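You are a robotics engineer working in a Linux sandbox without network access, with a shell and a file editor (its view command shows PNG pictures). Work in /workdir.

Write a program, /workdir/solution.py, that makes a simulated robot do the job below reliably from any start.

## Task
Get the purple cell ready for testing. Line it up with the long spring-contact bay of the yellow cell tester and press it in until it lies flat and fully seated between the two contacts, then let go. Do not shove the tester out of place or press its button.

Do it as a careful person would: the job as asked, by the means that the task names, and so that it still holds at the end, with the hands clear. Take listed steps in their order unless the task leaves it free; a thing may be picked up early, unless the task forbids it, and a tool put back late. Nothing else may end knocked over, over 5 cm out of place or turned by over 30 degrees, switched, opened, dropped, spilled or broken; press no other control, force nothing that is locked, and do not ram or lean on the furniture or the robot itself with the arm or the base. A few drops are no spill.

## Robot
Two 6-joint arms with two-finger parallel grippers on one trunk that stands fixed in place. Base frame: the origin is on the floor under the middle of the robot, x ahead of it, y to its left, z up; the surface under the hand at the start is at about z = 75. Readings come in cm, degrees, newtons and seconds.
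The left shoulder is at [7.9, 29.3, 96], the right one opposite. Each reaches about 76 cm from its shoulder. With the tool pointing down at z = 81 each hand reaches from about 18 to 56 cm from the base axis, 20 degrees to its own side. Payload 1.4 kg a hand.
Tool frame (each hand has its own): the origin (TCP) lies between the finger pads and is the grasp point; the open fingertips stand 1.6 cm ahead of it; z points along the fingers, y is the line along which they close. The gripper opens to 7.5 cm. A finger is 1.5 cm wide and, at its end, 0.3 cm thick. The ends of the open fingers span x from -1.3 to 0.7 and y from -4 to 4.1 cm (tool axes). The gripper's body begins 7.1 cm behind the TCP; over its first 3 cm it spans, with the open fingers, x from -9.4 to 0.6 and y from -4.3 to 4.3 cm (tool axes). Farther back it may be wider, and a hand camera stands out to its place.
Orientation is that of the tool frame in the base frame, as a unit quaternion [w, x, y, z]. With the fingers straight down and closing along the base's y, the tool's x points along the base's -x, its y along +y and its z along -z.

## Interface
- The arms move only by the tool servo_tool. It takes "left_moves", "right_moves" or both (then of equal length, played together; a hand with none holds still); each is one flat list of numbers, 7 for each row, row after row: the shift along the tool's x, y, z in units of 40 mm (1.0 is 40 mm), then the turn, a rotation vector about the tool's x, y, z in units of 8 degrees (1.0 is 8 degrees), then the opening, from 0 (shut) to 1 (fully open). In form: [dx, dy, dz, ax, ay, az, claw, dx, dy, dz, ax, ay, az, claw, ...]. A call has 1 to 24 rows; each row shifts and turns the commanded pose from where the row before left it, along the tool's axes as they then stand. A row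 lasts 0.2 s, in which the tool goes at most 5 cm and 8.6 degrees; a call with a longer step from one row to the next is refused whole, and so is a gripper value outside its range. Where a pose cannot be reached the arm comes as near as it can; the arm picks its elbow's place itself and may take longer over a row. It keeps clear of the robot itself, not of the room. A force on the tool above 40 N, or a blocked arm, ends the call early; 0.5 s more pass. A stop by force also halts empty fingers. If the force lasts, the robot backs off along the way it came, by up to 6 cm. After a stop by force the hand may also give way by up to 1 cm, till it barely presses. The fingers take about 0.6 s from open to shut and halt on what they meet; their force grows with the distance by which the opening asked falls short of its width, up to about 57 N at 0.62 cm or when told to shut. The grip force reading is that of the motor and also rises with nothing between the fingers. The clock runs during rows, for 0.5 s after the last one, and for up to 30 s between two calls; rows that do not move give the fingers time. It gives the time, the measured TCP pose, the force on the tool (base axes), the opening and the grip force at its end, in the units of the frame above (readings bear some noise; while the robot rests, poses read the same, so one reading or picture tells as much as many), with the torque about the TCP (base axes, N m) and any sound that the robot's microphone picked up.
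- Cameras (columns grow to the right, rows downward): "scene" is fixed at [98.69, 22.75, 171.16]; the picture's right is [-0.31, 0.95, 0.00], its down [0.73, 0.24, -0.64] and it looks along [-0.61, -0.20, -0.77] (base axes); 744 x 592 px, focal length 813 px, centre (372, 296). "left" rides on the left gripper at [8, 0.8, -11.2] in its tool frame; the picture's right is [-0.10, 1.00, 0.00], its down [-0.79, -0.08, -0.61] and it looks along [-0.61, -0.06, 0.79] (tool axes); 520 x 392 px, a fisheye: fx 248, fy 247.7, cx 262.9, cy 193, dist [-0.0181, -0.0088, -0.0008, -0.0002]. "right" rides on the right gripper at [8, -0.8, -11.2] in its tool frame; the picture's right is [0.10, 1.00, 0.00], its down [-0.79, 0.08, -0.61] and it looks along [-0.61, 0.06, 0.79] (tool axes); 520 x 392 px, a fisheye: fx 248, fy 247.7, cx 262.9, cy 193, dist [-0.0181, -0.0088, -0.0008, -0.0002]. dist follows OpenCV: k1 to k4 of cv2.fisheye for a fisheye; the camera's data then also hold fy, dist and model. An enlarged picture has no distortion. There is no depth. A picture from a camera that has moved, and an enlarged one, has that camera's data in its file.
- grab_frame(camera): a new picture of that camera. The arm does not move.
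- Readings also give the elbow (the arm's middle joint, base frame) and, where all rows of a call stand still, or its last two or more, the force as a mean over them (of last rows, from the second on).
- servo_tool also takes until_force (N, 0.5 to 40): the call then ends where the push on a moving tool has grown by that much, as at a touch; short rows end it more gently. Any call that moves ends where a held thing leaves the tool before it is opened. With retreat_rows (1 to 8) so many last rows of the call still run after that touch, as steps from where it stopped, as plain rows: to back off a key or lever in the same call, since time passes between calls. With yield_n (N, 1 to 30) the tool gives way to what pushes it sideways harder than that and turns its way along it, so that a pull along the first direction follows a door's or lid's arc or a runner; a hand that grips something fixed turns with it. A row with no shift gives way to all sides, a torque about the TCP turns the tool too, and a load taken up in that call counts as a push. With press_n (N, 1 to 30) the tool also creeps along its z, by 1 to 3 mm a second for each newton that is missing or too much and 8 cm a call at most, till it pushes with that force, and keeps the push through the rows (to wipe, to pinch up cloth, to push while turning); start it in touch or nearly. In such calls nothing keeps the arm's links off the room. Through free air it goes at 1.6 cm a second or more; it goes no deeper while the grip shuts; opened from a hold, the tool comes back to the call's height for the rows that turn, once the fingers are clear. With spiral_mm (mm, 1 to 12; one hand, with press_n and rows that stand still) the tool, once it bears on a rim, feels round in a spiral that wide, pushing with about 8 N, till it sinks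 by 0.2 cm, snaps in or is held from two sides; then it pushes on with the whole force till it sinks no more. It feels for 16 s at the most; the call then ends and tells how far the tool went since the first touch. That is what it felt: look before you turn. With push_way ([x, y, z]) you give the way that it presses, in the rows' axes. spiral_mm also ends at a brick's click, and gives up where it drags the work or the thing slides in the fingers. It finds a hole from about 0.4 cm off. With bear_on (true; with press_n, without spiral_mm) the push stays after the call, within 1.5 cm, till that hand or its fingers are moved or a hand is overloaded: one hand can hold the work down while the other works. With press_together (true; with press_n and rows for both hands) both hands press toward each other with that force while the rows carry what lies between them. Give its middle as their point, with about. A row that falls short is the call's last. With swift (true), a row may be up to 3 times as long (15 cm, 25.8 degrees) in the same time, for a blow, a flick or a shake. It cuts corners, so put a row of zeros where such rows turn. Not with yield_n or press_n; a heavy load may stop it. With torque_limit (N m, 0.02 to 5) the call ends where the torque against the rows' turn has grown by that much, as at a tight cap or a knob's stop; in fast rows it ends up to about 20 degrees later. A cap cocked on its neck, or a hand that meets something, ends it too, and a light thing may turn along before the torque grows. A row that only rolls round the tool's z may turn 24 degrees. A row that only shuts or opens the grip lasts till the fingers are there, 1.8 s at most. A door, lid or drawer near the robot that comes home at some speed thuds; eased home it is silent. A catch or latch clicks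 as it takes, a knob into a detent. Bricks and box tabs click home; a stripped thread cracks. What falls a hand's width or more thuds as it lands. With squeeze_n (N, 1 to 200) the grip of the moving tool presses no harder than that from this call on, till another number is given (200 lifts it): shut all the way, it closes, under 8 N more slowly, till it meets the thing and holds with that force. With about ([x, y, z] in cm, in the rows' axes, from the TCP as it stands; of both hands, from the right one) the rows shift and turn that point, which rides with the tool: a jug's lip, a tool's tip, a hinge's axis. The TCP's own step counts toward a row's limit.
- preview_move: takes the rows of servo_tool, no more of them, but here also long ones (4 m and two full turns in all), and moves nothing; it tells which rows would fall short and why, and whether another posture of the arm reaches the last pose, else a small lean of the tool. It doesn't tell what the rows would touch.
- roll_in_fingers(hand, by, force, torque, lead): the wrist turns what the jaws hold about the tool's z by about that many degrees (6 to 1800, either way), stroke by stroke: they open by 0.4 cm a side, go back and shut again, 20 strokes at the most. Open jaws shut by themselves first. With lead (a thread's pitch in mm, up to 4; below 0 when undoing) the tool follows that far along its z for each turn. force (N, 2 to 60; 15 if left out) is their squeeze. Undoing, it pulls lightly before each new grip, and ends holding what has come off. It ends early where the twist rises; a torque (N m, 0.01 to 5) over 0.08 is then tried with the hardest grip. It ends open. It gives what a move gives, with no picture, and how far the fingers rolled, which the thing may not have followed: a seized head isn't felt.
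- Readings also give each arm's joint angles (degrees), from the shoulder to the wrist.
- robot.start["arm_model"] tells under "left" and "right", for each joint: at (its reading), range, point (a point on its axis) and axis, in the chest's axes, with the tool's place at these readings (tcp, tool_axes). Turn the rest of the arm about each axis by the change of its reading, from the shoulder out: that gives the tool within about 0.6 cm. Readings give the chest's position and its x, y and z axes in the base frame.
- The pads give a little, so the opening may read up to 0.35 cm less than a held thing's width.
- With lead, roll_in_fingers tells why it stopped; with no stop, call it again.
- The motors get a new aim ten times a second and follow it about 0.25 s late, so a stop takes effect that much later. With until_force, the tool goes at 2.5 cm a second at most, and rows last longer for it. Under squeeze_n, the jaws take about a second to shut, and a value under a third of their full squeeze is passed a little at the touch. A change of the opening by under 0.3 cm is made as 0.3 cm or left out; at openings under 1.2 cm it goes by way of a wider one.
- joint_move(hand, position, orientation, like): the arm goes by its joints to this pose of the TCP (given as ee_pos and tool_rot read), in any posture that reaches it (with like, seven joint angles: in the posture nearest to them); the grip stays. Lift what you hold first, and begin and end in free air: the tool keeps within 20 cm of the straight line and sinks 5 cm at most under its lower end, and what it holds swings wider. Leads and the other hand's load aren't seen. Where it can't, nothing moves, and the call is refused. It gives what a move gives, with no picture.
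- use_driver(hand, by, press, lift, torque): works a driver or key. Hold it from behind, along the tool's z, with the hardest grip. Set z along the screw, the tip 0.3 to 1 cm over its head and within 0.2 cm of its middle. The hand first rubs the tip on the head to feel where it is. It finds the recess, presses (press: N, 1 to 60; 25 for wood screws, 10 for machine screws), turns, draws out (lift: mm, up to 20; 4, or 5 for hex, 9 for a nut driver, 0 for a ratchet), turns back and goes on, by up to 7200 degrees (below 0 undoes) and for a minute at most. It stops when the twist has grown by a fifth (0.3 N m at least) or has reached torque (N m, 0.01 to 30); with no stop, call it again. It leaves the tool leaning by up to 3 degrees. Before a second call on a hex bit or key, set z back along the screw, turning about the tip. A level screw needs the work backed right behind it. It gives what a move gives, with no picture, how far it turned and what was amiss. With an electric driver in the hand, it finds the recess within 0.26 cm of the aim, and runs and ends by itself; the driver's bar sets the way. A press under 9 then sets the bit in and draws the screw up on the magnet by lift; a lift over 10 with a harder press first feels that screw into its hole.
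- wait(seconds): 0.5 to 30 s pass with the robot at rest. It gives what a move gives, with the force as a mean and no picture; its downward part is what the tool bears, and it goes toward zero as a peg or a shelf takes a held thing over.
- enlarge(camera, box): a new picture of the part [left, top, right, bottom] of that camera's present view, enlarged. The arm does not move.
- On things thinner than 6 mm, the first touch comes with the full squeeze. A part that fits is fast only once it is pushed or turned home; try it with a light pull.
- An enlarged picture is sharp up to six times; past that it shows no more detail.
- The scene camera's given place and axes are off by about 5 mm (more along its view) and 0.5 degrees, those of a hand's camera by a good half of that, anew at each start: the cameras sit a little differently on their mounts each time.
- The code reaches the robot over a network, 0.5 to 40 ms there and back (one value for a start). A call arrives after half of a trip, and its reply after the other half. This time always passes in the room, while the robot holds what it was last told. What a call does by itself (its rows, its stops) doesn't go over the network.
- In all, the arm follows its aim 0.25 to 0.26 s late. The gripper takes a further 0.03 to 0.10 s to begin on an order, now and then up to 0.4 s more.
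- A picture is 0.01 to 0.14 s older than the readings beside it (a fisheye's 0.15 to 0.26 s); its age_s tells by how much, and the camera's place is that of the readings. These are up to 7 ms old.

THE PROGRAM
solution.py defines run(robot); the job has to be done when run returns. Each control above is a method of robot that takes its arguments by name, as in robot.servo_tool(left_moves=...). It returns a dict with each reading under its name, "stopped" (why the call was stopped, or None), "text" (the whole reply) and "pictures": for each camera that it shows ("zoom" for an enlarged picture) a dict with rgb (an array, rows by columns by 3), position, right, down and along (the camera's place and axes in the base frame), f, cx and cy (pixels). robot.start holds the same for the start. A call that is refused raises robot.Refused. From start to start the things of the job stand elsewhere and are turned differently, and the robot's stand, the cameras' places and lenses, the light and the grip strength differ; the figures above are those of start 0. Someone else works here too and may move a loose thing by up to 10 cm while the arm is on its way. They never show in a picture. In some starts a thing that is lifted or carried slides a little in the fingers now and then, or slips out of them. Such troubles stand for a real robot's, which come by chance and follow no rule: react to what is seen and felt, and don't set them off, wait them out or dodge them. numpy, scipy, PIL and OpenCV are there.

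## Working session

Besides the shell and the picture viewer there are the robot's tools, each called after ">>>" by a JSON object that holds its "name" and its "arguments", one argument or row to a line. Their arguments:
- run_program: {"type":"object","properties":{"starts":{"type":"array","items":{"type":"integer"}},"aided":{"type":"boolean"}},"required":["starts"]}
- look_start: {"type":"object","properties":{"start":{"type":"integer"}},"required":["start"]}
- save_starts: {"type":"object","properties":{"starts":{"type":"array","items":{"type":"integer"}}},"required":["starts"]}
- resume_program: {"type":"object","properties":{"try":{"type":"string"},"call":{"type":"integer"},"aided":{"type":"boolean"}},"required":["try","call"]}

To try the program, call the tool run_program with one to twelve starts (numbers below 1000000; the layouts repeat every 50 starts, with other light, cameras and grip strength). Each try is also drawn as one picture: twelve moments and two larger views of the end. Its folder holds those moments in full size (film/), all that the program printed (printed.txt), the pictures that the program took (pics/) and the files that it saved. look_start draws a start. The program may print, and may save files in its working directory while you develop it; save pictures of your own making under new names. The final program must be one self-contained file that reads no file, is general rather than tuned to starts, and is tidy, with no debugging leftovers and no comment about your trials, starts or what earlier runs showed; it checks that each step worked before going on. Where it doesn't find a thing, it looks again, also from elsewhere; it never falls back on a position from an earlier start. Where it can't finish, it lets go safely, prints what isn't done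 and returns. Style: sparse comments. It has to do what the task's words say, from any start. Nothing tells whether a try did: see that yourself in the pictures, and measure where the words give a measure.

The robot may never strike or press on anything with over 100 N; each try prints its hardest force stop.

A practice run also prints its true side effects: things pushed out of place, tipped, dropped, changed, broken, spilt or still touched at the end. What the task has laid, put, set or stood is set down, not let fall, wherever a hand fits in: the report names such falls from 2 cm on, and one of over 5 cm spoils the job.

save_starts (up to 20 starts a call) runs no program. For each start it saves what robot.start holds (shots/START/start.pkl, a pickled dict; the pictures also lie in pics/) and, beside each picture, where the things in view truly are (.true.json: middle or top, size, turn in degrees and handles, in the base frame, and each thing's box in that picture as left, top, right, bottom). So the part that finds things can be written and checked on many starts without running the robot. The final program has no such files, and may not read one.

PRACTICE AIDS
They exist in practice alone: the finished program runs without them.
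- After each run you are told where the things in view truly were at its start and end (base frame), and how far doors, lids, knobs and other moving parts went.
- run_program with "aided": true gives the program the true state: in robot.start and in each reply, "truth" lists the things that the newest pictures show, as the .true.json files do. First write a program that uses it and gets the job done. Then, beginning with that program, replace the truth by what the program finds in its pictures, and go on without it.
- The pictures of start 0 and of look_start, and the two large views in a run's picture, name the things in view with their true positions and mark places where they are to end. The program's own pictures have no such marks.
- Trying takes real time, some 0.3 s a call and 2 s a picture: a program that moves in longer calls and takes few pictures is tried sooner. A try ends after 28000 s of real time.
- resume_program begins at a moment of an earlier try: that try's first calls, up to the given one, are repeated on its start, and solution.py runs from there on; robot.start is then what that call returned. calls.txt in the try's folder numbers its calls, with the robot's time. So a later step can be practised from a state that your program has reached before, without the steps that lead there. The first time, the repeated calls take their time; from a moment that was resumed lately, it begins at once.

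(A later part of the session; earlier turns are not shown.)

```bash
cd /workdir && ls && cat build.sh && wc -l src/* && cat src/a_geom.py src/b_vision.py
```

```text
body.py
build.sh
cal.pkl
calib.py
exp_lib.py
kin.py
mont.py
mot.py
pics
runs
shots
solution.py
src
start0
t1.py
t2.py
t3.py
t4.py
t5.py
t6.py
t7.py
tabulate_starts.py
util.py
#!/bin/bash
cat src/a_geom.py src/b_vision.py src/b2_find.py > solution.py; printf '\n\n' >> solution.py; cat src/c_arm.py src/d_hand.py src/e_job.py src/z_dev.py "$@" >> solution.py
python -m pyflakes solution.py 2>/dev/null; python -c "import ast;ast.parse(open('solution.py').read())"
   76 src/a_geom.py
   54 src/b2_find.py
  295 src/b_vision.py
   60 src/c_arm.py
  164 src/d_hand.py
  274 src/e_job.py
   50 src/z_dev.py
  973 total
"""Seat the purple cell in the bay of the yellow tester, plus end to the plus contact.

Lengths are in cm. The tester's frame has its origin on the table under the middle of the
bay, x toward the plus post and y toward the label.
"""
import cv2
import numpy as np
from scipy.ndimage import gaussian_filter1d
from scipy.optimize import least_squares
from scipy.spatial.transform import Rotation

UP = np.array([0.0, 0.0, 1.0])
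TABLE = 75.0
DECK, RAIL, POST = 1.2, 1.64, 2.5
CELL_R, CELL_HALF, CELL_ROUND, NUB = 0.70, 2.435, 0.08, 0.13
SEAT, SEAT_X, ENTERED = 1.9, -0.065, 2.82
CARRY = 4.9


class Trouble(Exception):
    """A step did not work out."""


# ---------------------------------------------------------------- geometry

def unit(v):
    return v / np.maximum(np.linalg.norm(v, axis=-1, keepdims=True), 1e-9)


def turn(vector):
    return cv2.Rodrigues(np.asarray(vector, float))[0]


def turn_vector(R):
    return Rotation.from_matrix(R).as_rotvec()


def turn_onto(a, b):
    n = np.cross(a, b)
    return turn(unit(n) * np.arctan2(np.linalg.norm(n), a @ b))


def pose(R=np.eye(3), p=(0, 0, 0)):
    T = np.eye(4)
    T[:3, :3], T[:3, 3] = R, p
    return T


def inverse(T):
    return pose(T[:3, :3].T, -T[:3, :3].T @ T[:3, 3])


def apply(T, points):
    return np.asarray(points, float) @ T[:3, :3].T + T[:3, 3]


def shifted(T, by):
    return pose(T[:3, :3], T[:3, 3] + by)


def gap(A, B):
    """Shift and rotation vector from pose A to pose B."""
    return np.r_[B[:3, 3] - A[:3, 3], turn_vector(B[:3, :3] @ A[:3, :3].T)]


def moved(T, twist):
    return pose(turn(twist[3:]) @ T[:3, :3], T[:3, 3] + twist[:3])


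def facing(axis, roll=0.0, pitch=0.0):
    """Tool pointing down with its x along the level axis, then rolled about that and pitched."""
    x = unit(np.array([axis[0], axis[1], 0.0]))
    R = np.column_stack([x, np.cross(-UP, x), -UP])
    return R @ turn([np.radians(roll), 0, 0]) @ turn([0, np.radians(pitch), 0])


# ---------------------------------------------------------------- pictures

class View:
    """A pinhole picture; place is the camera's pose in the base frame, as read."""

    def __init__(self, picture):
        self.rgb = np.ascontiguousarray(picture["rgb"], dtype=np.uint8)
        self.f, self.centre = picture["f"], np.array([picture["cx"], picture["cy"]]) - 0.5
        self.place = camera_pose(picture)
        self.smooth = cv2.GaussianBlur(self.rgb.astype(np.float32), (0, 0), 1.0)

    def pixels(self, points):
        return self.centre + self.f * points[..., :2] / points[..., 2:]

    def rays(self, pixels):
        return unit(np.concatenate([(pixels - self.centre) / self.f,
                                    np.ones(pixels.shape[:-1] + (1,))], -1))

    def colours(self, pixels):
        pixels = pixels.astype(np.float32)
        return cv2.remap(self.smooth, pixels[..., 0], pixels[..., 1], cv2.INTER_LINEAR,
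                         borderMode=cv2.BORDER_REPLICATE)

    def inside(self, pixels, margin=3):
        return np.all((pixels > margin) & (pixels < np.array(self.rgb.shape[1::-1]) - 1 - margin), -1)

    def on_level(self, pixels, height, place):
        rays = self.rays(pixels) @ place[:3, :3].T
        return place[:3, 3] + rays * ((height - place[2, 3]) / np.minimum(rays[..., 2:], -0.05))

    def edges(self, pixels, normals, weights, reach):
        """Offset and strength of the steepest rise in weighted colour along each normal."""
        steps = np.arange(-reach - 3, reach + 3.1, 0.5)
        line = pixels[:, None] + steps[:, None] * normals[:, None]
        side = np.stack([-normals[:, 1], normals[:, 0]], -1)[:, None]
        colours = sum(self.colours(line + k * side) for k in (-2, 0, 2)) / 3
        slope = 2 * gaussian_filter1d((colours * weights[:, None]).sum(-1), 1.5, axis=1, order=1)
        slope, steps = slope[:, 5:-5], steps[5:-5]
        peak = np.clip(slope.argmax(1), 1, len(steps) - 2)
        a, b, c = (slope[np.arange(len(peak)), peak + k] for k in (-1, 0, 1))
        offset = steps[peak] + 0.5 * np.clip(0.5 * (a - c) / np.minimum(a - 2 * b + c, -1e-6), -1, 1)
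        return offset, np.where((np.abs(offset) < reach) & self.inside(pixels), b, 0)


def camera_pose(picture):
    axes = np.column_stack([picture["right"], picture["down"], picture["along"]])
    return pose(Rotation.from_matrix(axes).as_matrix(), picture["position"])


def raw_pixels(picture, points):
    """Where points in a camera's own frame lie in its unenlarged picture."""
    across = np.maximum(np.hypot(points[:, 0], points[:, 1]), 1e-9)
    angle = np.arctan2(across, points[:, 2])
    if picture.get("model") == "fisheye":
        radius = angle * (1 + sum(k * angle ** (2 * i + 2) for i, k in enumerate(picture["dist"])))
    else:
        radius = np.tan(np.minimum(angle, 1.4))
    return [picture["cx"], picture["cy"]] + picture["f"] * points[:, :2] * (radius / across)[:, None]


def hue_sat_value(colours):
    hsv = cv2.cvtColor(colours.astype(np.float32), cv2.COLOR_RGB2HSV)
    return hsv[..., 0], hsv[..., 1], hsv[..., 2]


def is_purple(colours):
    h, s, v = hue_sat_value(colours)
    return (h > 247) & (h < 292) & (s > 0.3) & (s * v > 14)


def is_yellow(colours):
    h, s, v = hue_sat_value(colours)
    return (h > 30) & (h < 64) & (s > 0.48) & (v > 45)


def blobs(mask, join):
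    """Pixel lists of the mask's patches, largest first; gaps up to join pixels are bridged."""
    mask = cv2.morphologyEx(mask.astype(np.uint8), cv2.MORPH_OPEN, np.ones((2, 2), np.uint8)) & mask
    size = int(join) | 1
    joined = cv2.dilate(mask, cv2.getStructuringElement(cv2.MORPH_ELLIPSE, (size, size)))
    count, labels = cv2.connectedComponents(joined)
    labels = labels * mask
    sizes = np.bincount(labels.ravel(), minlength=count)
    return [np.argwhere(labels == i)[:, ::-1].astype(float)
            for i in np.argsort(-sizes[1:])[:12] + 1 if sizes[i] >= 25]


# ---------------------------------------------------------------- the tester

def tester_edges(eye):
    """Points on the tester's sharp edges, their directions, and the colour that rises to their left."""
    lines = []

    def box(x0, x1, y0, y1, z, weights, sides="brtl", spacing=0.12):
        corners = [(x0, y0, z), (x1, y0, z), (x1, y1, z), (x0, y1, z)]
        lines.extend((corners[i], corners[(i + 1) % 4], weights, spacing)
                     for i in range(4) if "brtl"[i] in sides)

    bright, black = (0.3, 0.4, 0.3), (-0.5, -0.5, 0)
    box(-2.4, 2.4, 4.0, 6.0, 1.26, bright)
    box(-2.6, 2.6, 3.8, 6.2, 1.22, black)
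    box(-2.16, -0.72, 4.125, 5.125, 1.26, (0, -0.5, -0.5), "btl")
    box(-0.72, 0.72, 4.125, 5.125, 1.26, (0, 0, -1), "bt")
    box(0.72, 2.16, 4.125, 5.125, 1.26, (-0.6, 0, -0.4))
    box(-3.1, 0.1, 1.7, 3.0, 1.26, bright)
    box(-3.3, 0.3, 1.5, 3.2, 1.22, black)
    box(2.71, 3.19, -0.6, 0.6, POST, (1, -1, 0), spacing=0.05)
    box(-3.19, -2.71, -0.6, 0.6, POST, (-1, 0, 1), "bt", 0.05)
    box(-3.135, -2.765, -0.06, 0.06, POST, (0.5, 0.5, 0), spacing=0.04)
    box(2.765, 3.135, -0.06, 0.06, POST, (0, 0.5, 0.5), "lr", 0.04)
    box(2.89, 3.01, -0.185, 0.185, POST, (0, 0.5, 0.5), "bt", 0.04)
    for low, high in ((0.81, 1.04), (-1.04, -0.81)):
        box(-2.5, 2.5, low, high, DECK if eye[1] < low else RAIL, black, "b", 0.2)
        box(-2.5, 2.5, low, high, DECK if eye[1] > high else RAIL, black, "t", 0.2)
    out = []
    for a, b, weights, spacing in lines:
        a, b = np.array(a), np.array(b)
        shares = np.linspace(0, 1, max(2, int(np.linalg.norm(b - a) / spacing)) + 2)[1:-1]
        out += [(a + s * (b - a), unit(b - a), weights) for s in shares]
    return [np.array(column, float) for column in zip(*out)]


def tester_plan(scale):
    """Top view of the tester, 9 cm square about (0, 2.5), as maps of yellow, pale, red and green."""
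    plan = np.zeros((9 * scale, 9 * scale, 4), np.float32)
    for x0, x1, y0, y1, colour in (
            (-3.8, 3.8, -1.5, 3.7, 0), (-3, 3, 3.7, 6.6, 0), (-2.6, 2.6, 3.8, 6.2, None),
            (-2.4, 2.4, 4, 6, 1), (-2.16, -0.72, 4.1, 5.1, 2), (-0.72, 0.72, 4.1, 5.1, 0),
            (0.72, 2.16, 4.1, 5.1, 3), (-3.3, 0.3, 1.5, 3.2, None), (-3.1, 0.1, 1.7, 3, 1),
            (1.4, 2.6, 1.9, 3.1, None), (-3.2, 3.2, -1.05, 1.05, None), (-2.6, 2.6, -0.75, 0.75, 0)):
        patch = plan[round((7 - y1) * scale):round((7 - y0) * scale),
                     round((x0 + 4.5) * scale):round((x1 + 4.5) * scale)]
        patch[:] = 0 if colour is None else np.eye(4)[colour]
    return plan - plan.mean((0, 1))


def match_tester(view, guess, angles, sizes, scale=10):
    """Rough pose of the tester in the camera's frame: the best match of its plan near a guess."""
    middle = np.array([0, 2.5, DECK])
    steps = (np.arange(15 * scale) + 0.5) / scale - 7.5
    x, y = np.meshgrid(steps, -steps)
    pixels = view.pixels(apply(guess, np.stack([x, y, 0 * x], -1) + middle))
    colours = view.colours(pixels) * view.inside(pixels, 0)[..., None]
    h, s, v = hue_sat_value(colours)
    yellow = is_yellow(colours)
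    if yellow.sum() < 3 * scale ** 2:
        return None
    light = np.percentile(v[yellow], 60)
    maps = np.stack([yellow, (s < 0.3) & (v > 0.7 * light), ((h < 18) | (h > 340)) & (s > 0.4) & (v > 45),
                     (h > 105) & (h < 175) & (s > 0.33) & (v > 40)], -1).astype(np.float32)
    plan, best = tester_plan(scale), None
    half = (len(steps) - 1) / 2
    for angle in angles:
        for size in sizes:
            warp = cv2.getRotationMatrix2D((half, half), -angle, size)
            scores = cv2.matchTemplate(cv2.warpAffine(maps, warp, maps.shape[:2]), plan, cv2.TM_CCORR)
            _, score, _, corner = cv2.minMaxLoc(scores)
            if best is None or score > best[0]:
                spot = cv2.invertAffineTransform(warp) @ [*(np.array(corner) + (len(plan) - 1) / 2), 1]
                best = score, angle, size, (spot - half) / scale
    _, angle, size, (dx, dy) = best
    R = guess[:3, :3] @ turn(np.radians(angle) * UP)
    return pose(R, size * apply(guess, middle + [dx, -dy, 0]) - R @ middle)


def fit_tester(view, guess, tilt_doubt):
    """Pose of the tester in the camera's frame from its edges, and how many of them agree."""
    T, per_cm = guess, view.f / guess[2, 3]
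    for reach in (0.3, 0.2, 0.12, 0.06, 0.04, 0.03):
        reach = max(2.5, reach * per_cm)
        points, directions, weights = tester_edges(inverse(T)[:3, 3])
        pixels = view.pixels(apply(T, points))
        along = unit(view.pixels(apply(T, points + 0.01 * directions)) - pixels)
        normals = np.stack([along[:, 1], -along[:, 0]], -1)
        offset, strength = view.edges(pixels, normals, weights, reach)
        good = strength > max(3.0, 0.15 * np.percentile(strength, 90))
        if good.sum() < 30:
            return T, 0
        points, normals, found = points[good], normals[good], (pixels + offset[:, None] * normals)[good]
        scale = max(0.5, reach / 6)

        def misses(x):
            trial = T @ pose(turn(x[3:]), x[:3])
            off = ((view.pixels(apply(trial, points)) - found) * normals).sum(1)
            return np.r_[softened(off, scale), scale * (guess[:3, 2] @ trial[:3, :2]) / np.radians(tilt_doubt)]

        fit = least_squares(misses, np.zeros(6), method="lm", x_scale=[1, 1, 1, 0.2, 0.2, 0.2], max_nfev=150)
        T = T @ pose(turn(fit.x[3:]), fit.x[:3])
    return T, int((np.abs(fit.fun[:-2]) < 0.65).sum())


def softened(misses, scale):
    """Residuals whose squares add up to a Cauchy loss."""
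    return np.sign(misses) * scale * np.sqrt(np.log1p((misses / scale) ** 2))


# ---------------------------------------------------------------- the cell

class Rod:
    """The middle of the cell's purple body and the direction of its axis."""

    def __init__(self, middle, axis):
        self.middle, self.axis = np.asarray(middle, float), unit(np.asarray(axis, float))

    def seen_from(self, T):
        return Rod(apply(T, self.middle), T[:3, :3] @ self.axis)

    def toward(self, direction):
        return Rod(self.middle, self.axis if self.axis @ direction >= 0 else -self.axis)

    def across(self):
        """Unit vectors across the axis: toward the frame's origin, and to the side."""
        near = unit(self.axis * (self.middle @ self.axis) - self.middle)
        return near, np.cross(self.axis, near)

    def changed(self, x):
        near, side = self.across()
        return Rod(self.middle + x[:3], self.axis + x[3] * near + x[4] * side)


def cell_outline(rod):
    """Points and surface normals round the outline of a cell given in the camera's frame."""
    near, side = rod.across()
    limb = np.arccos(min(0.9, CELL_R / max(-(rod.middle @ near), 1e-6)))
    inner_half, inner_r = CELL_HALF - CELL_ROUND, CELL_R - CELL_ROUND
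    points, normals = [], []
    for sign in (-1, 1):
        normal = np.cos(limb) * near + sign * np.sin(limb) * side
        points.append(rod.middle + np.outer(np.linspace(-2.25, 2.25, 46), rod.axis) + CELL_R * normal)
        normals.append(np.tile(normal, (46, 1)))
        end, out = rod.middle + sign * inner_half * rod.axis, sign * rod.axis
        angles = np.linspace(-limb, limb, 32) if end @ out > 0 else np.linspace(limb, 2 * np.pi - limb, 32)
        radial = np.outer(np.cos(angles[1:-1]), near) + np.outer(np.sin(angles[1:-1]), side)
        rim = end + inner_r * radial
        normal = unit(radial * abs(end @ out) + np.outer(np.abs((rim * radial).sum(1) + CELL_ROUND), out))
        points.append(rim + CELL_ROUND * normal)
        normals.append(normal)
    return np.vstack(points), np.vstack(normals)


def fit_cell(view, patch, guess, prior):
    """The cell in the camera's frame and the share of its outline that is seen.

    It is first fitted to the hull of its purple patch, then to the edges; prior(rod) gives
    further residuals in units of their doubt.
    """
    angles = np.linspace(0, 2 * np.pi, 72, endpoint=False)
    directions = np.array([np.cos(angles), np.sin(angles)])
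    extent = (cv2.convexHull(patch.astype(np.float32))[:, 0] @ directions).max(0)
    per_cm, rod = view.f / guess.middle[2], guess
    for scale in (0.5 * per_cm, 0.06 * per_cm):
        def hull_misses(x):
            trial = rod.changed(x)
            off = (view.pixels(cell_outline(trial)[0]) @ directions).max(0) - extent
            return np.r_[softened(off, scale), 0.08 * per_cm * prior(trial)]

        rod = rod.changed(least_squares(hull_misses, np.zeros(5), method="lm", max_nfev=200).x)
    for reach in (0.14, 0.08, 0.05, 0.04):
        reach = max(2.5, reach * per_cm)
        points, outward = cell_outline(rod)
        pixels = view.pixels(points)
        normals = unit(view.pixels(points - 0.01 * outward) - pixels)
        offset, strength = view.edges(pixels, normals, np.tile([0.2, -1, 0.8], (len(pixels), 1)), reach)
        found = pixels + offset[:, None] * normals
        good = (strength > 1.5) & is_purple(view.colours((found + 3.5 * normals)[None]))[0]
        if good.sum() < 20:
            return rod, 0.0
        scale = max(0.7, reach / 6)

        def edge_misses(x):
            trial = rod.changed(x)
            off = ((view.pixels(cell_outline(trial)[0]) - found) * normals).sum(1)
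            return np.r_[softened(off[good], scale), 1.5 * scale * prior(trial)]

        fit = least_squares(edge_misses, np.zeros(5), method="lm", max_nfev=200)
        rod = rod.changed(fit.x)
    return rod, float((np.abs(fit.fun[:good.sum()]) < 1.0).sum() / len(good))


def lying_cells(view, place, height):
    """Purple patches of about a cell's size, each with the rod it would be at that height."""
    per_cm = view.f / np.linalg.norm(view.on_level(np.array(view.rgb.shape[1::-1]) / 2, height, place)
                                     - place[:3, 3])
    found = []
    for patch in blobs(is_purple(view.smooth), max(3, 0.25 * per_cm)):
        spots = view.on_level(cv2.convexHull(patch.astype(np.float32))[:, 0], height, place)
        box = cv2.minAreaRect(spots[:, :2].astype(np.float32))
        corners = cv2.boxPoints(box)
        axis = max(corners[1] - corners[0], corners[2] - corners[1], key=np.linalg.norm)
        filled = len(patch) / max(cv2.contourArea(cv2.convexHull(patch.astype(np.float32))), 1)
        if 3.2 < max(box[1]) < 8 and 0.8 < min(box[1]) < 3.2 and filled > 0.45:
            found.append((patch, Rod([*box[0], height], [*axis, 0])))
    return found
```

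```bash
cd /workdir && cat src/b2_find.py src/c_arm.py src/d_hand.py
```

```text
def find_tester(view, guess, turns):
    """The tester's pose in the base frame, looked for near a guess and within so many degrees of its turn."""
    T = inverse(view.place) @ guess
    if turns > 12:
        T = match_tester(view, T, range(-turns, turns, 10), (0.92, 1, 1.08), scale=5)
    if T is not None:
        T = match_tester(view, T, range(-9, 10, 3), (0.94, 1, 1.06))
    if T is None:
        return None
    T, agreeing = fit_tester(view, T, 5)
    log('  tester n', agreeing)
    return view.place @ T if agreeing > 280 and (view.place @ T)[2, 2] > 0.97 else None


def yellow_spots(view):
    """Guesses at the tester's pose, one for each large yellow patch."""
    spots = [view.on_level(patch.mean(0), TABLE + DECK, view.place) for patch in blobs(is_yellow(view.smooth), 9)[:4]]
    return [pose(p=spot - [0, 2.5, DECK]) for spot in spots]


def loose_cell(view, patch, guess):
    """The cell in the base frame, fitted with the belief that it lies about level."""
    def prior(rod):
        rod = rod.seen_from(view.place)
        return np.array([(rod.middle[2] - guess.middle[2]) / 3, rod.axis[2] / 0.1])

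    rod, share = fit_cell(view, patch, guess.seen_from(inverse(view.place)), prior)
    log('  loose share', round(share, 2))
    return rod.seen_from(view.place) if share > 0.45 else None


def expected_cell(view, guess, doubt=0.5):
    """The cell in the base frame near a good guess, and the share of it seen; shade may split its patch."""
    rod = guess.seen_from(inverse(view.place))
    per_cm = view.f / rod.middle[2]
    line = view.pixels(rod.middle + np.outer(np.linspace(-2.2, 2.2, 12), rod.axis))
    patches = [patch for patch in blobs(is_purple(view.smooth), 0.2 * per_cm)
               if len(patch) > 0.08 * per_cm ** 2 and np.linalg.norm(line - patch.mean(0), axis=1).min() < 2 * per_cm]
    if sum(map(len, patches)) < 1.2 * per_cm ** 2:
        return guess, 0.0
    side = rod.across()[1]

    def prior(trial):
        return np.array([(trial.middle - rod.middle) @ side / (2 * doubt), trial.axis @ side / 0.1])

    rod, share = fit_cell(view, np.vstack(patches), rod, prior)
    return rod.seen_from(view.place).toward(guess.axis), share


def groove_sign(view, rod):
    """Above zero if the groove of the plus end shows at the end to which the axis points."""
    return TRUTH(view, rod)
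# ---------------------------------------------------------------- the arms

class Chain:
    """Kinematics of one arm."""

    def __init__(self, start, name):
        model = start["arm_model"][name]
        chest = pose(np.array(start["chest axes"]).T, start["chest position"])
        self.used = [i for i, axis in enumerate(model["axis"]) if np.linalg.norm(axis) > 0.5]
        self.home = np.radians(model["at"])[self.used]
        self.limits = np.radians(model["range"])[self.used]
        self.points = apply(chest, model["point"])[self.used]
        self.axes = unit(np.array(model["axis"])[self.used] @ chest[:3, :3].T)
        self.tool = chest @ pose(Rotation.from_matrix(np.array(model["tool_axes"]).T).as_matrix(), model["tcp"])

    def forward(self, q):
        """The tool's pose and the Jacobian."""
        T, points, axes = np.eye(4), [], []
        for point, axis, angle in zip(self.points, self.axes, q - self.home):
            points.append(apply(T, point))
            axes.append(T[:3, :3] @ axis)
            R = turn(axis * angle)
            T = T @ pose(R, point - R @ point)
        T, axes = T @ self.tool, np.array(axes)
        return T, np.vstack([np.cross(axes, T[:3, 3] - np.array(points)).T, axes.T])

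    def solve(self, target, q=None):
        """Joint angles for a pose, or None."""
        if q is None:
            q = self.home.copy()
            q[5] = 0
            for joint in (0, 5):
                T = self.forward(q)[0]
                a, b = (self.outward(T), self.outward(target)) if joint == 0 else (T[:3, 0], target[:3, 0])
                way = self.forward(q)[1][5, joint]
                q[joint] += np.sign(way) * np.arctan2(np.cross(a, b)[2], a[:2] @ b[:2])
            q = np.clip(q, *self.limits.T)
        weights, last = np.array([1, 1, 1, 20, 20, 20]), np.inf
        for count in range(40):
            T, J = self.forward(q)
            miss, J = weights * gap(T, target), weights[:, None] * J
            size = np.linalg.norm(miss)
            if size < 0.01 or count > 5 and size > 0.97 * last:
                return q if size < 0.01 else None
            step = np.linalg.solve(J.T @ J + 0.3 * np.eye(6), J.T @ miss)
            q, last = np.clip(q + step * min(1, 0.5 / np.abs(step).max()), *self.limits.T), size
        return None

    def outward(self, T):
        return unit((T[:3, 3] - self.points[0]) * [1, 1, 0])

    def above(self, T, height):
        """A pose higher up and a little nearer, where the arm is stretched no more."""
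        return shifted(T, height * (UP - 0.3 * self.outward(T)))

    def at_ease(self, T, spare=1.0):
        """Whether the pose is reached with room to spare for corrections."""
        q = self.solve(shifted(T, spare * (1.5 * self.outward(T) + 1.5 * UP)))
        margin = spare * np.radians([6, 6, 15, 6, 6, 8])
        return q is not None and bool(np.all((q > self.limits[:, 0] + margin) & (q < self.limits[:, 1] - margin)))


class Camera:
    def __init__(self, robot, name, carrier=lambda: np.eye(4)):
        self.robot, self.name, self.carrier = robot, name, carrier
        self.picture = robot.start["pictures"][name]
        self.mount = inverse(carrier()) @ camera_pose(self.picture)
        self.size = np.array(self.picture["rgb"].shape[1::-1])

    def enlarge(self, low, high):
        low = np.clip(low, 0, self.size - 30)
        box = [int(v) for v in (*low, *np.clip(high, low + 30, self.size))]
        return View(self.robot.enlarge(camera=self.name, box=box)["pictures"]["zoom"])

    def look(self, centre, radius):
        """An enlarged picture of a ball given in the base frame."""
        centre = apply(inverse(self.carrier() @ self.mount), centre)
        right = unit(np.cross([0, 1, 0], centre))
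        down = np.cross(unit(centre), right)
        rim = raw_pixels(self.picture, centre + radius * np.array([right, -right, down, -down]))
        return self.enlarge(rim.min(0), rim.max(0))

    def look_round(self):
        return self.enlarge(0 * self.size, self.size)


class Hand:
    """One arm with its gripper and camera. aim is the commanded pose, which the soft arm trails."""

    STIFFNESS = np.array([80, 80, 80, 10, 10, 10]) * 100.0
    DRAG = {1: (-0.9, 0.6), 4: (-0.2, 0.2)}

    def __init__(self, robot, name):
        self.robot, self.name = robot, name
        self.chain = Chain(robot.start, name)
        self.reading = robot.start
        self.aim, self.opening = self.tool, 7.5
        self.camera = Camera(robot, name, lambda: self.tool)
        self.tips = np.array([-0.3, 0.0, 1.7])
        self.heard = ""

    @property
    def tool(self):
        w, x, y, z = self.reading[self.name + "_tool_rot"]
        return pose(Rotation.from_quat([x, y, z, w]).as_matrix(), self.reading[self.name + "_ee_pos"])

    @property
    def joints(self):
        return np.radians(self.reading[self.name + "_joint angles"])[self.chain.used]

    @property
    def width(self):
        return self.reading[self.name + "_opening"]

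    def holds(self):
        return self.opening == 0 and 0.95 < self.width < 1.75

    def send(self, poses, step=3.0, rest=1, **options):
        """Command these poses one after the other, in rows of at most step."""
        claw, rows = float(np.clip(self.opening / 7.5, 0, 1)), []
        for T in poses:
            g = gap(self.aim, T)
            count = int(np.ceil(max(np.linalg.norm(g[:3]) / step, np.degrees(np.linalg.norm(g[3:])) / 7, 0.1)))
            for i in range(count):
                R = moved(self.aim, g * i / count)[:3, :3]
                rows.append([*(g[:3] @ R / 4 / count), *(np.degrees(g[3:] @ R) / 8 / count), claw])
            self.aim = T
        rows += [[0, 0, 0, 0, 0, 0, claw]] * rest
        for i in range(0, len(rows), 24):
            moves = {self.name + "_moves": [float(v) for row in rows[i:i + 24] for v in row]}
            self.reading = self.robot.servo_tool(**moves, **options)
            self.heard += str(self.reading.get("heard") or "")
            if self.reading["stopped"]:
                self.aim = self.tool
                raise Trouble(f"the {self.name} arm was stopped: {self.reading['stopped']}")

    def open(self, width):
        self.opening = width
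        self.send([], rest=3)

    def shut(self):
        self.opening = 0
        self.send([], rest=5, squeeze_n=25)

    def jump(self, T):
        """Through free air by the joints; this also makes the aim known anew."""
        x, y, z, w = Rotation.from_matrix(T[:3, :3]).as_quat()
        self.reading = self.robot.joint_move(hand=self.name, position=[float(v) for v in T[:3, 3]],
                                             orientation=[float(w), float(x), float(y), float(z)])
        self.aim = T

    def travel(self, T, *then, step=3.0):
        """Along a straight line, turning the way round that the joints allow."""
        first, last = self.chain.solve(self.aim, self.joints), self.chain.solve(T)
        if last is None:
            raise Trouble(f"a pose is out of the {self.name} arm's reach")
        first = self.joints if first is None else first
        shares = np.linspace(0, 1, int(np.degrees(np.abs(last - first).max()) / 12) + 2)[1:-1]
        way = [pose(self.chain.forward(first + s * (last - first))[0][:3, :3],
                    (1 - s) * self.aim[:3, 3] + s * T[:3, 3]) for s in shares]
        self.send([*way, T, *then], step, rest=2)

    def lead(self):
        """How far each joint's aim is ahead of the joint."""
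        return np.linalg.solve(self.chain.forward(self.joints)[1], gap(self.tool, self.aim))

    def offset(self, T, angles):
        """The pose T changed as the tool would be by these turns of the joints."""
        q = self.joints
        return moved(T, gap(self.chain.forward(q)[0], self.chain.forward(q + angles)[0]))

    def jacobian(self, point):
        T, J = self.chain.forward(self.joints)
        return np.vstack([J[:3] + np.cross(J[3:].T, T[:3, :3] @ point).T, J[3:]])

    def nudge(self, point, shift, twist=np.zeros(3), fine=False):
        """A small move of a point of the tool, which is left rather free to roll about its x axis.

        The big joints move by jerks: the shoulder is left out of very small moves, the base out of fine ones.
        """
        weights = np.eye(6)
        weights[3:, 3:] = np.diag([1, 5, 5]) @ self.tool[:3, :3].T
        J, wanted, lead = weights @ self.jacobian(point), weights @ np.r_[shift, twist], self.lead()
        damping = np.diag([1e9 if fine else 1, 1, 12, 1, 1, 0.3])
        change = np.linalg.solve(J.T @ J + damping, J.T @ wanted)
        if abs(change[1]) < np.radians(0.15):
            damping[1, 1] = 1e9
            change = np.linalg.solve(J.T @ J + damping, J.T @ wanted)
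        slack = np.zeros(6)
        slack[0] = -lead[0] * fine
        for joint, (back, forth) in self.DRAG.items():
            if change[joint] > np.radians(0.08):
                slack[joint] = max(0, np.radians(forth) - lead[joint])
            elif change[joint] < -np.radians(0.08):
                slack[joint] = min(0, np.radians(back) - lead[joint])
        count = int(np.linalg.norm(shift) / 0.45) + 1
        self.send([self.offset(self.aim, slack + change * (i + 1) / count) for i in range(count)])

    def steer(self, point, goal, R=None, within=(0.15, 0.35), tries=5):
        """Nudge a point of the tool to a goal, within a level and an upright tolerance."""
        for _ in range(tries):
            miss = goal - apply(self.tool, point)
            twist = np.zeros(3) if R is None else turn_vector(R @ self.tool[:3, :3].T)
            if abs(miss[2]) < within[1]:
                miss[2] = 0
            if np.linalg.norm(miss) < within[0] and np.linalg.norm(twist) < np.radians(2.5):
                return
            self.nudge(point, miss, twist)

    def bearing(self):
        """The upward force on the tool, in newtons."""
        return self.reading.get(self.name + "_mean force", self.reading[self.name + "_ft_force"])[2]

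    def push(self, point, force):
        """Bear straight down with this force. Each joint is aimed by its own give, so that the tool doesn't skid."""
        give = self.jacobian(point)[:3].T @ (-force * UP) / self.STIFFNESS
        count = int(force / 2) + 1
        self.send([self.offset(self.aim, give * (i + 1) / count) for i in range(count)], rest=3)

    def ease(self):
        """Stop bearing on anything, without moving."""
        lead = self.lead()
        count = int(np.linalg.norm(gap(self.tool, self.aim)[:3]) / 0.8) + 1
        self.send([self.offset(self.tool, lead * (1 - (i + 1) / count)) for i in range(count)])
```

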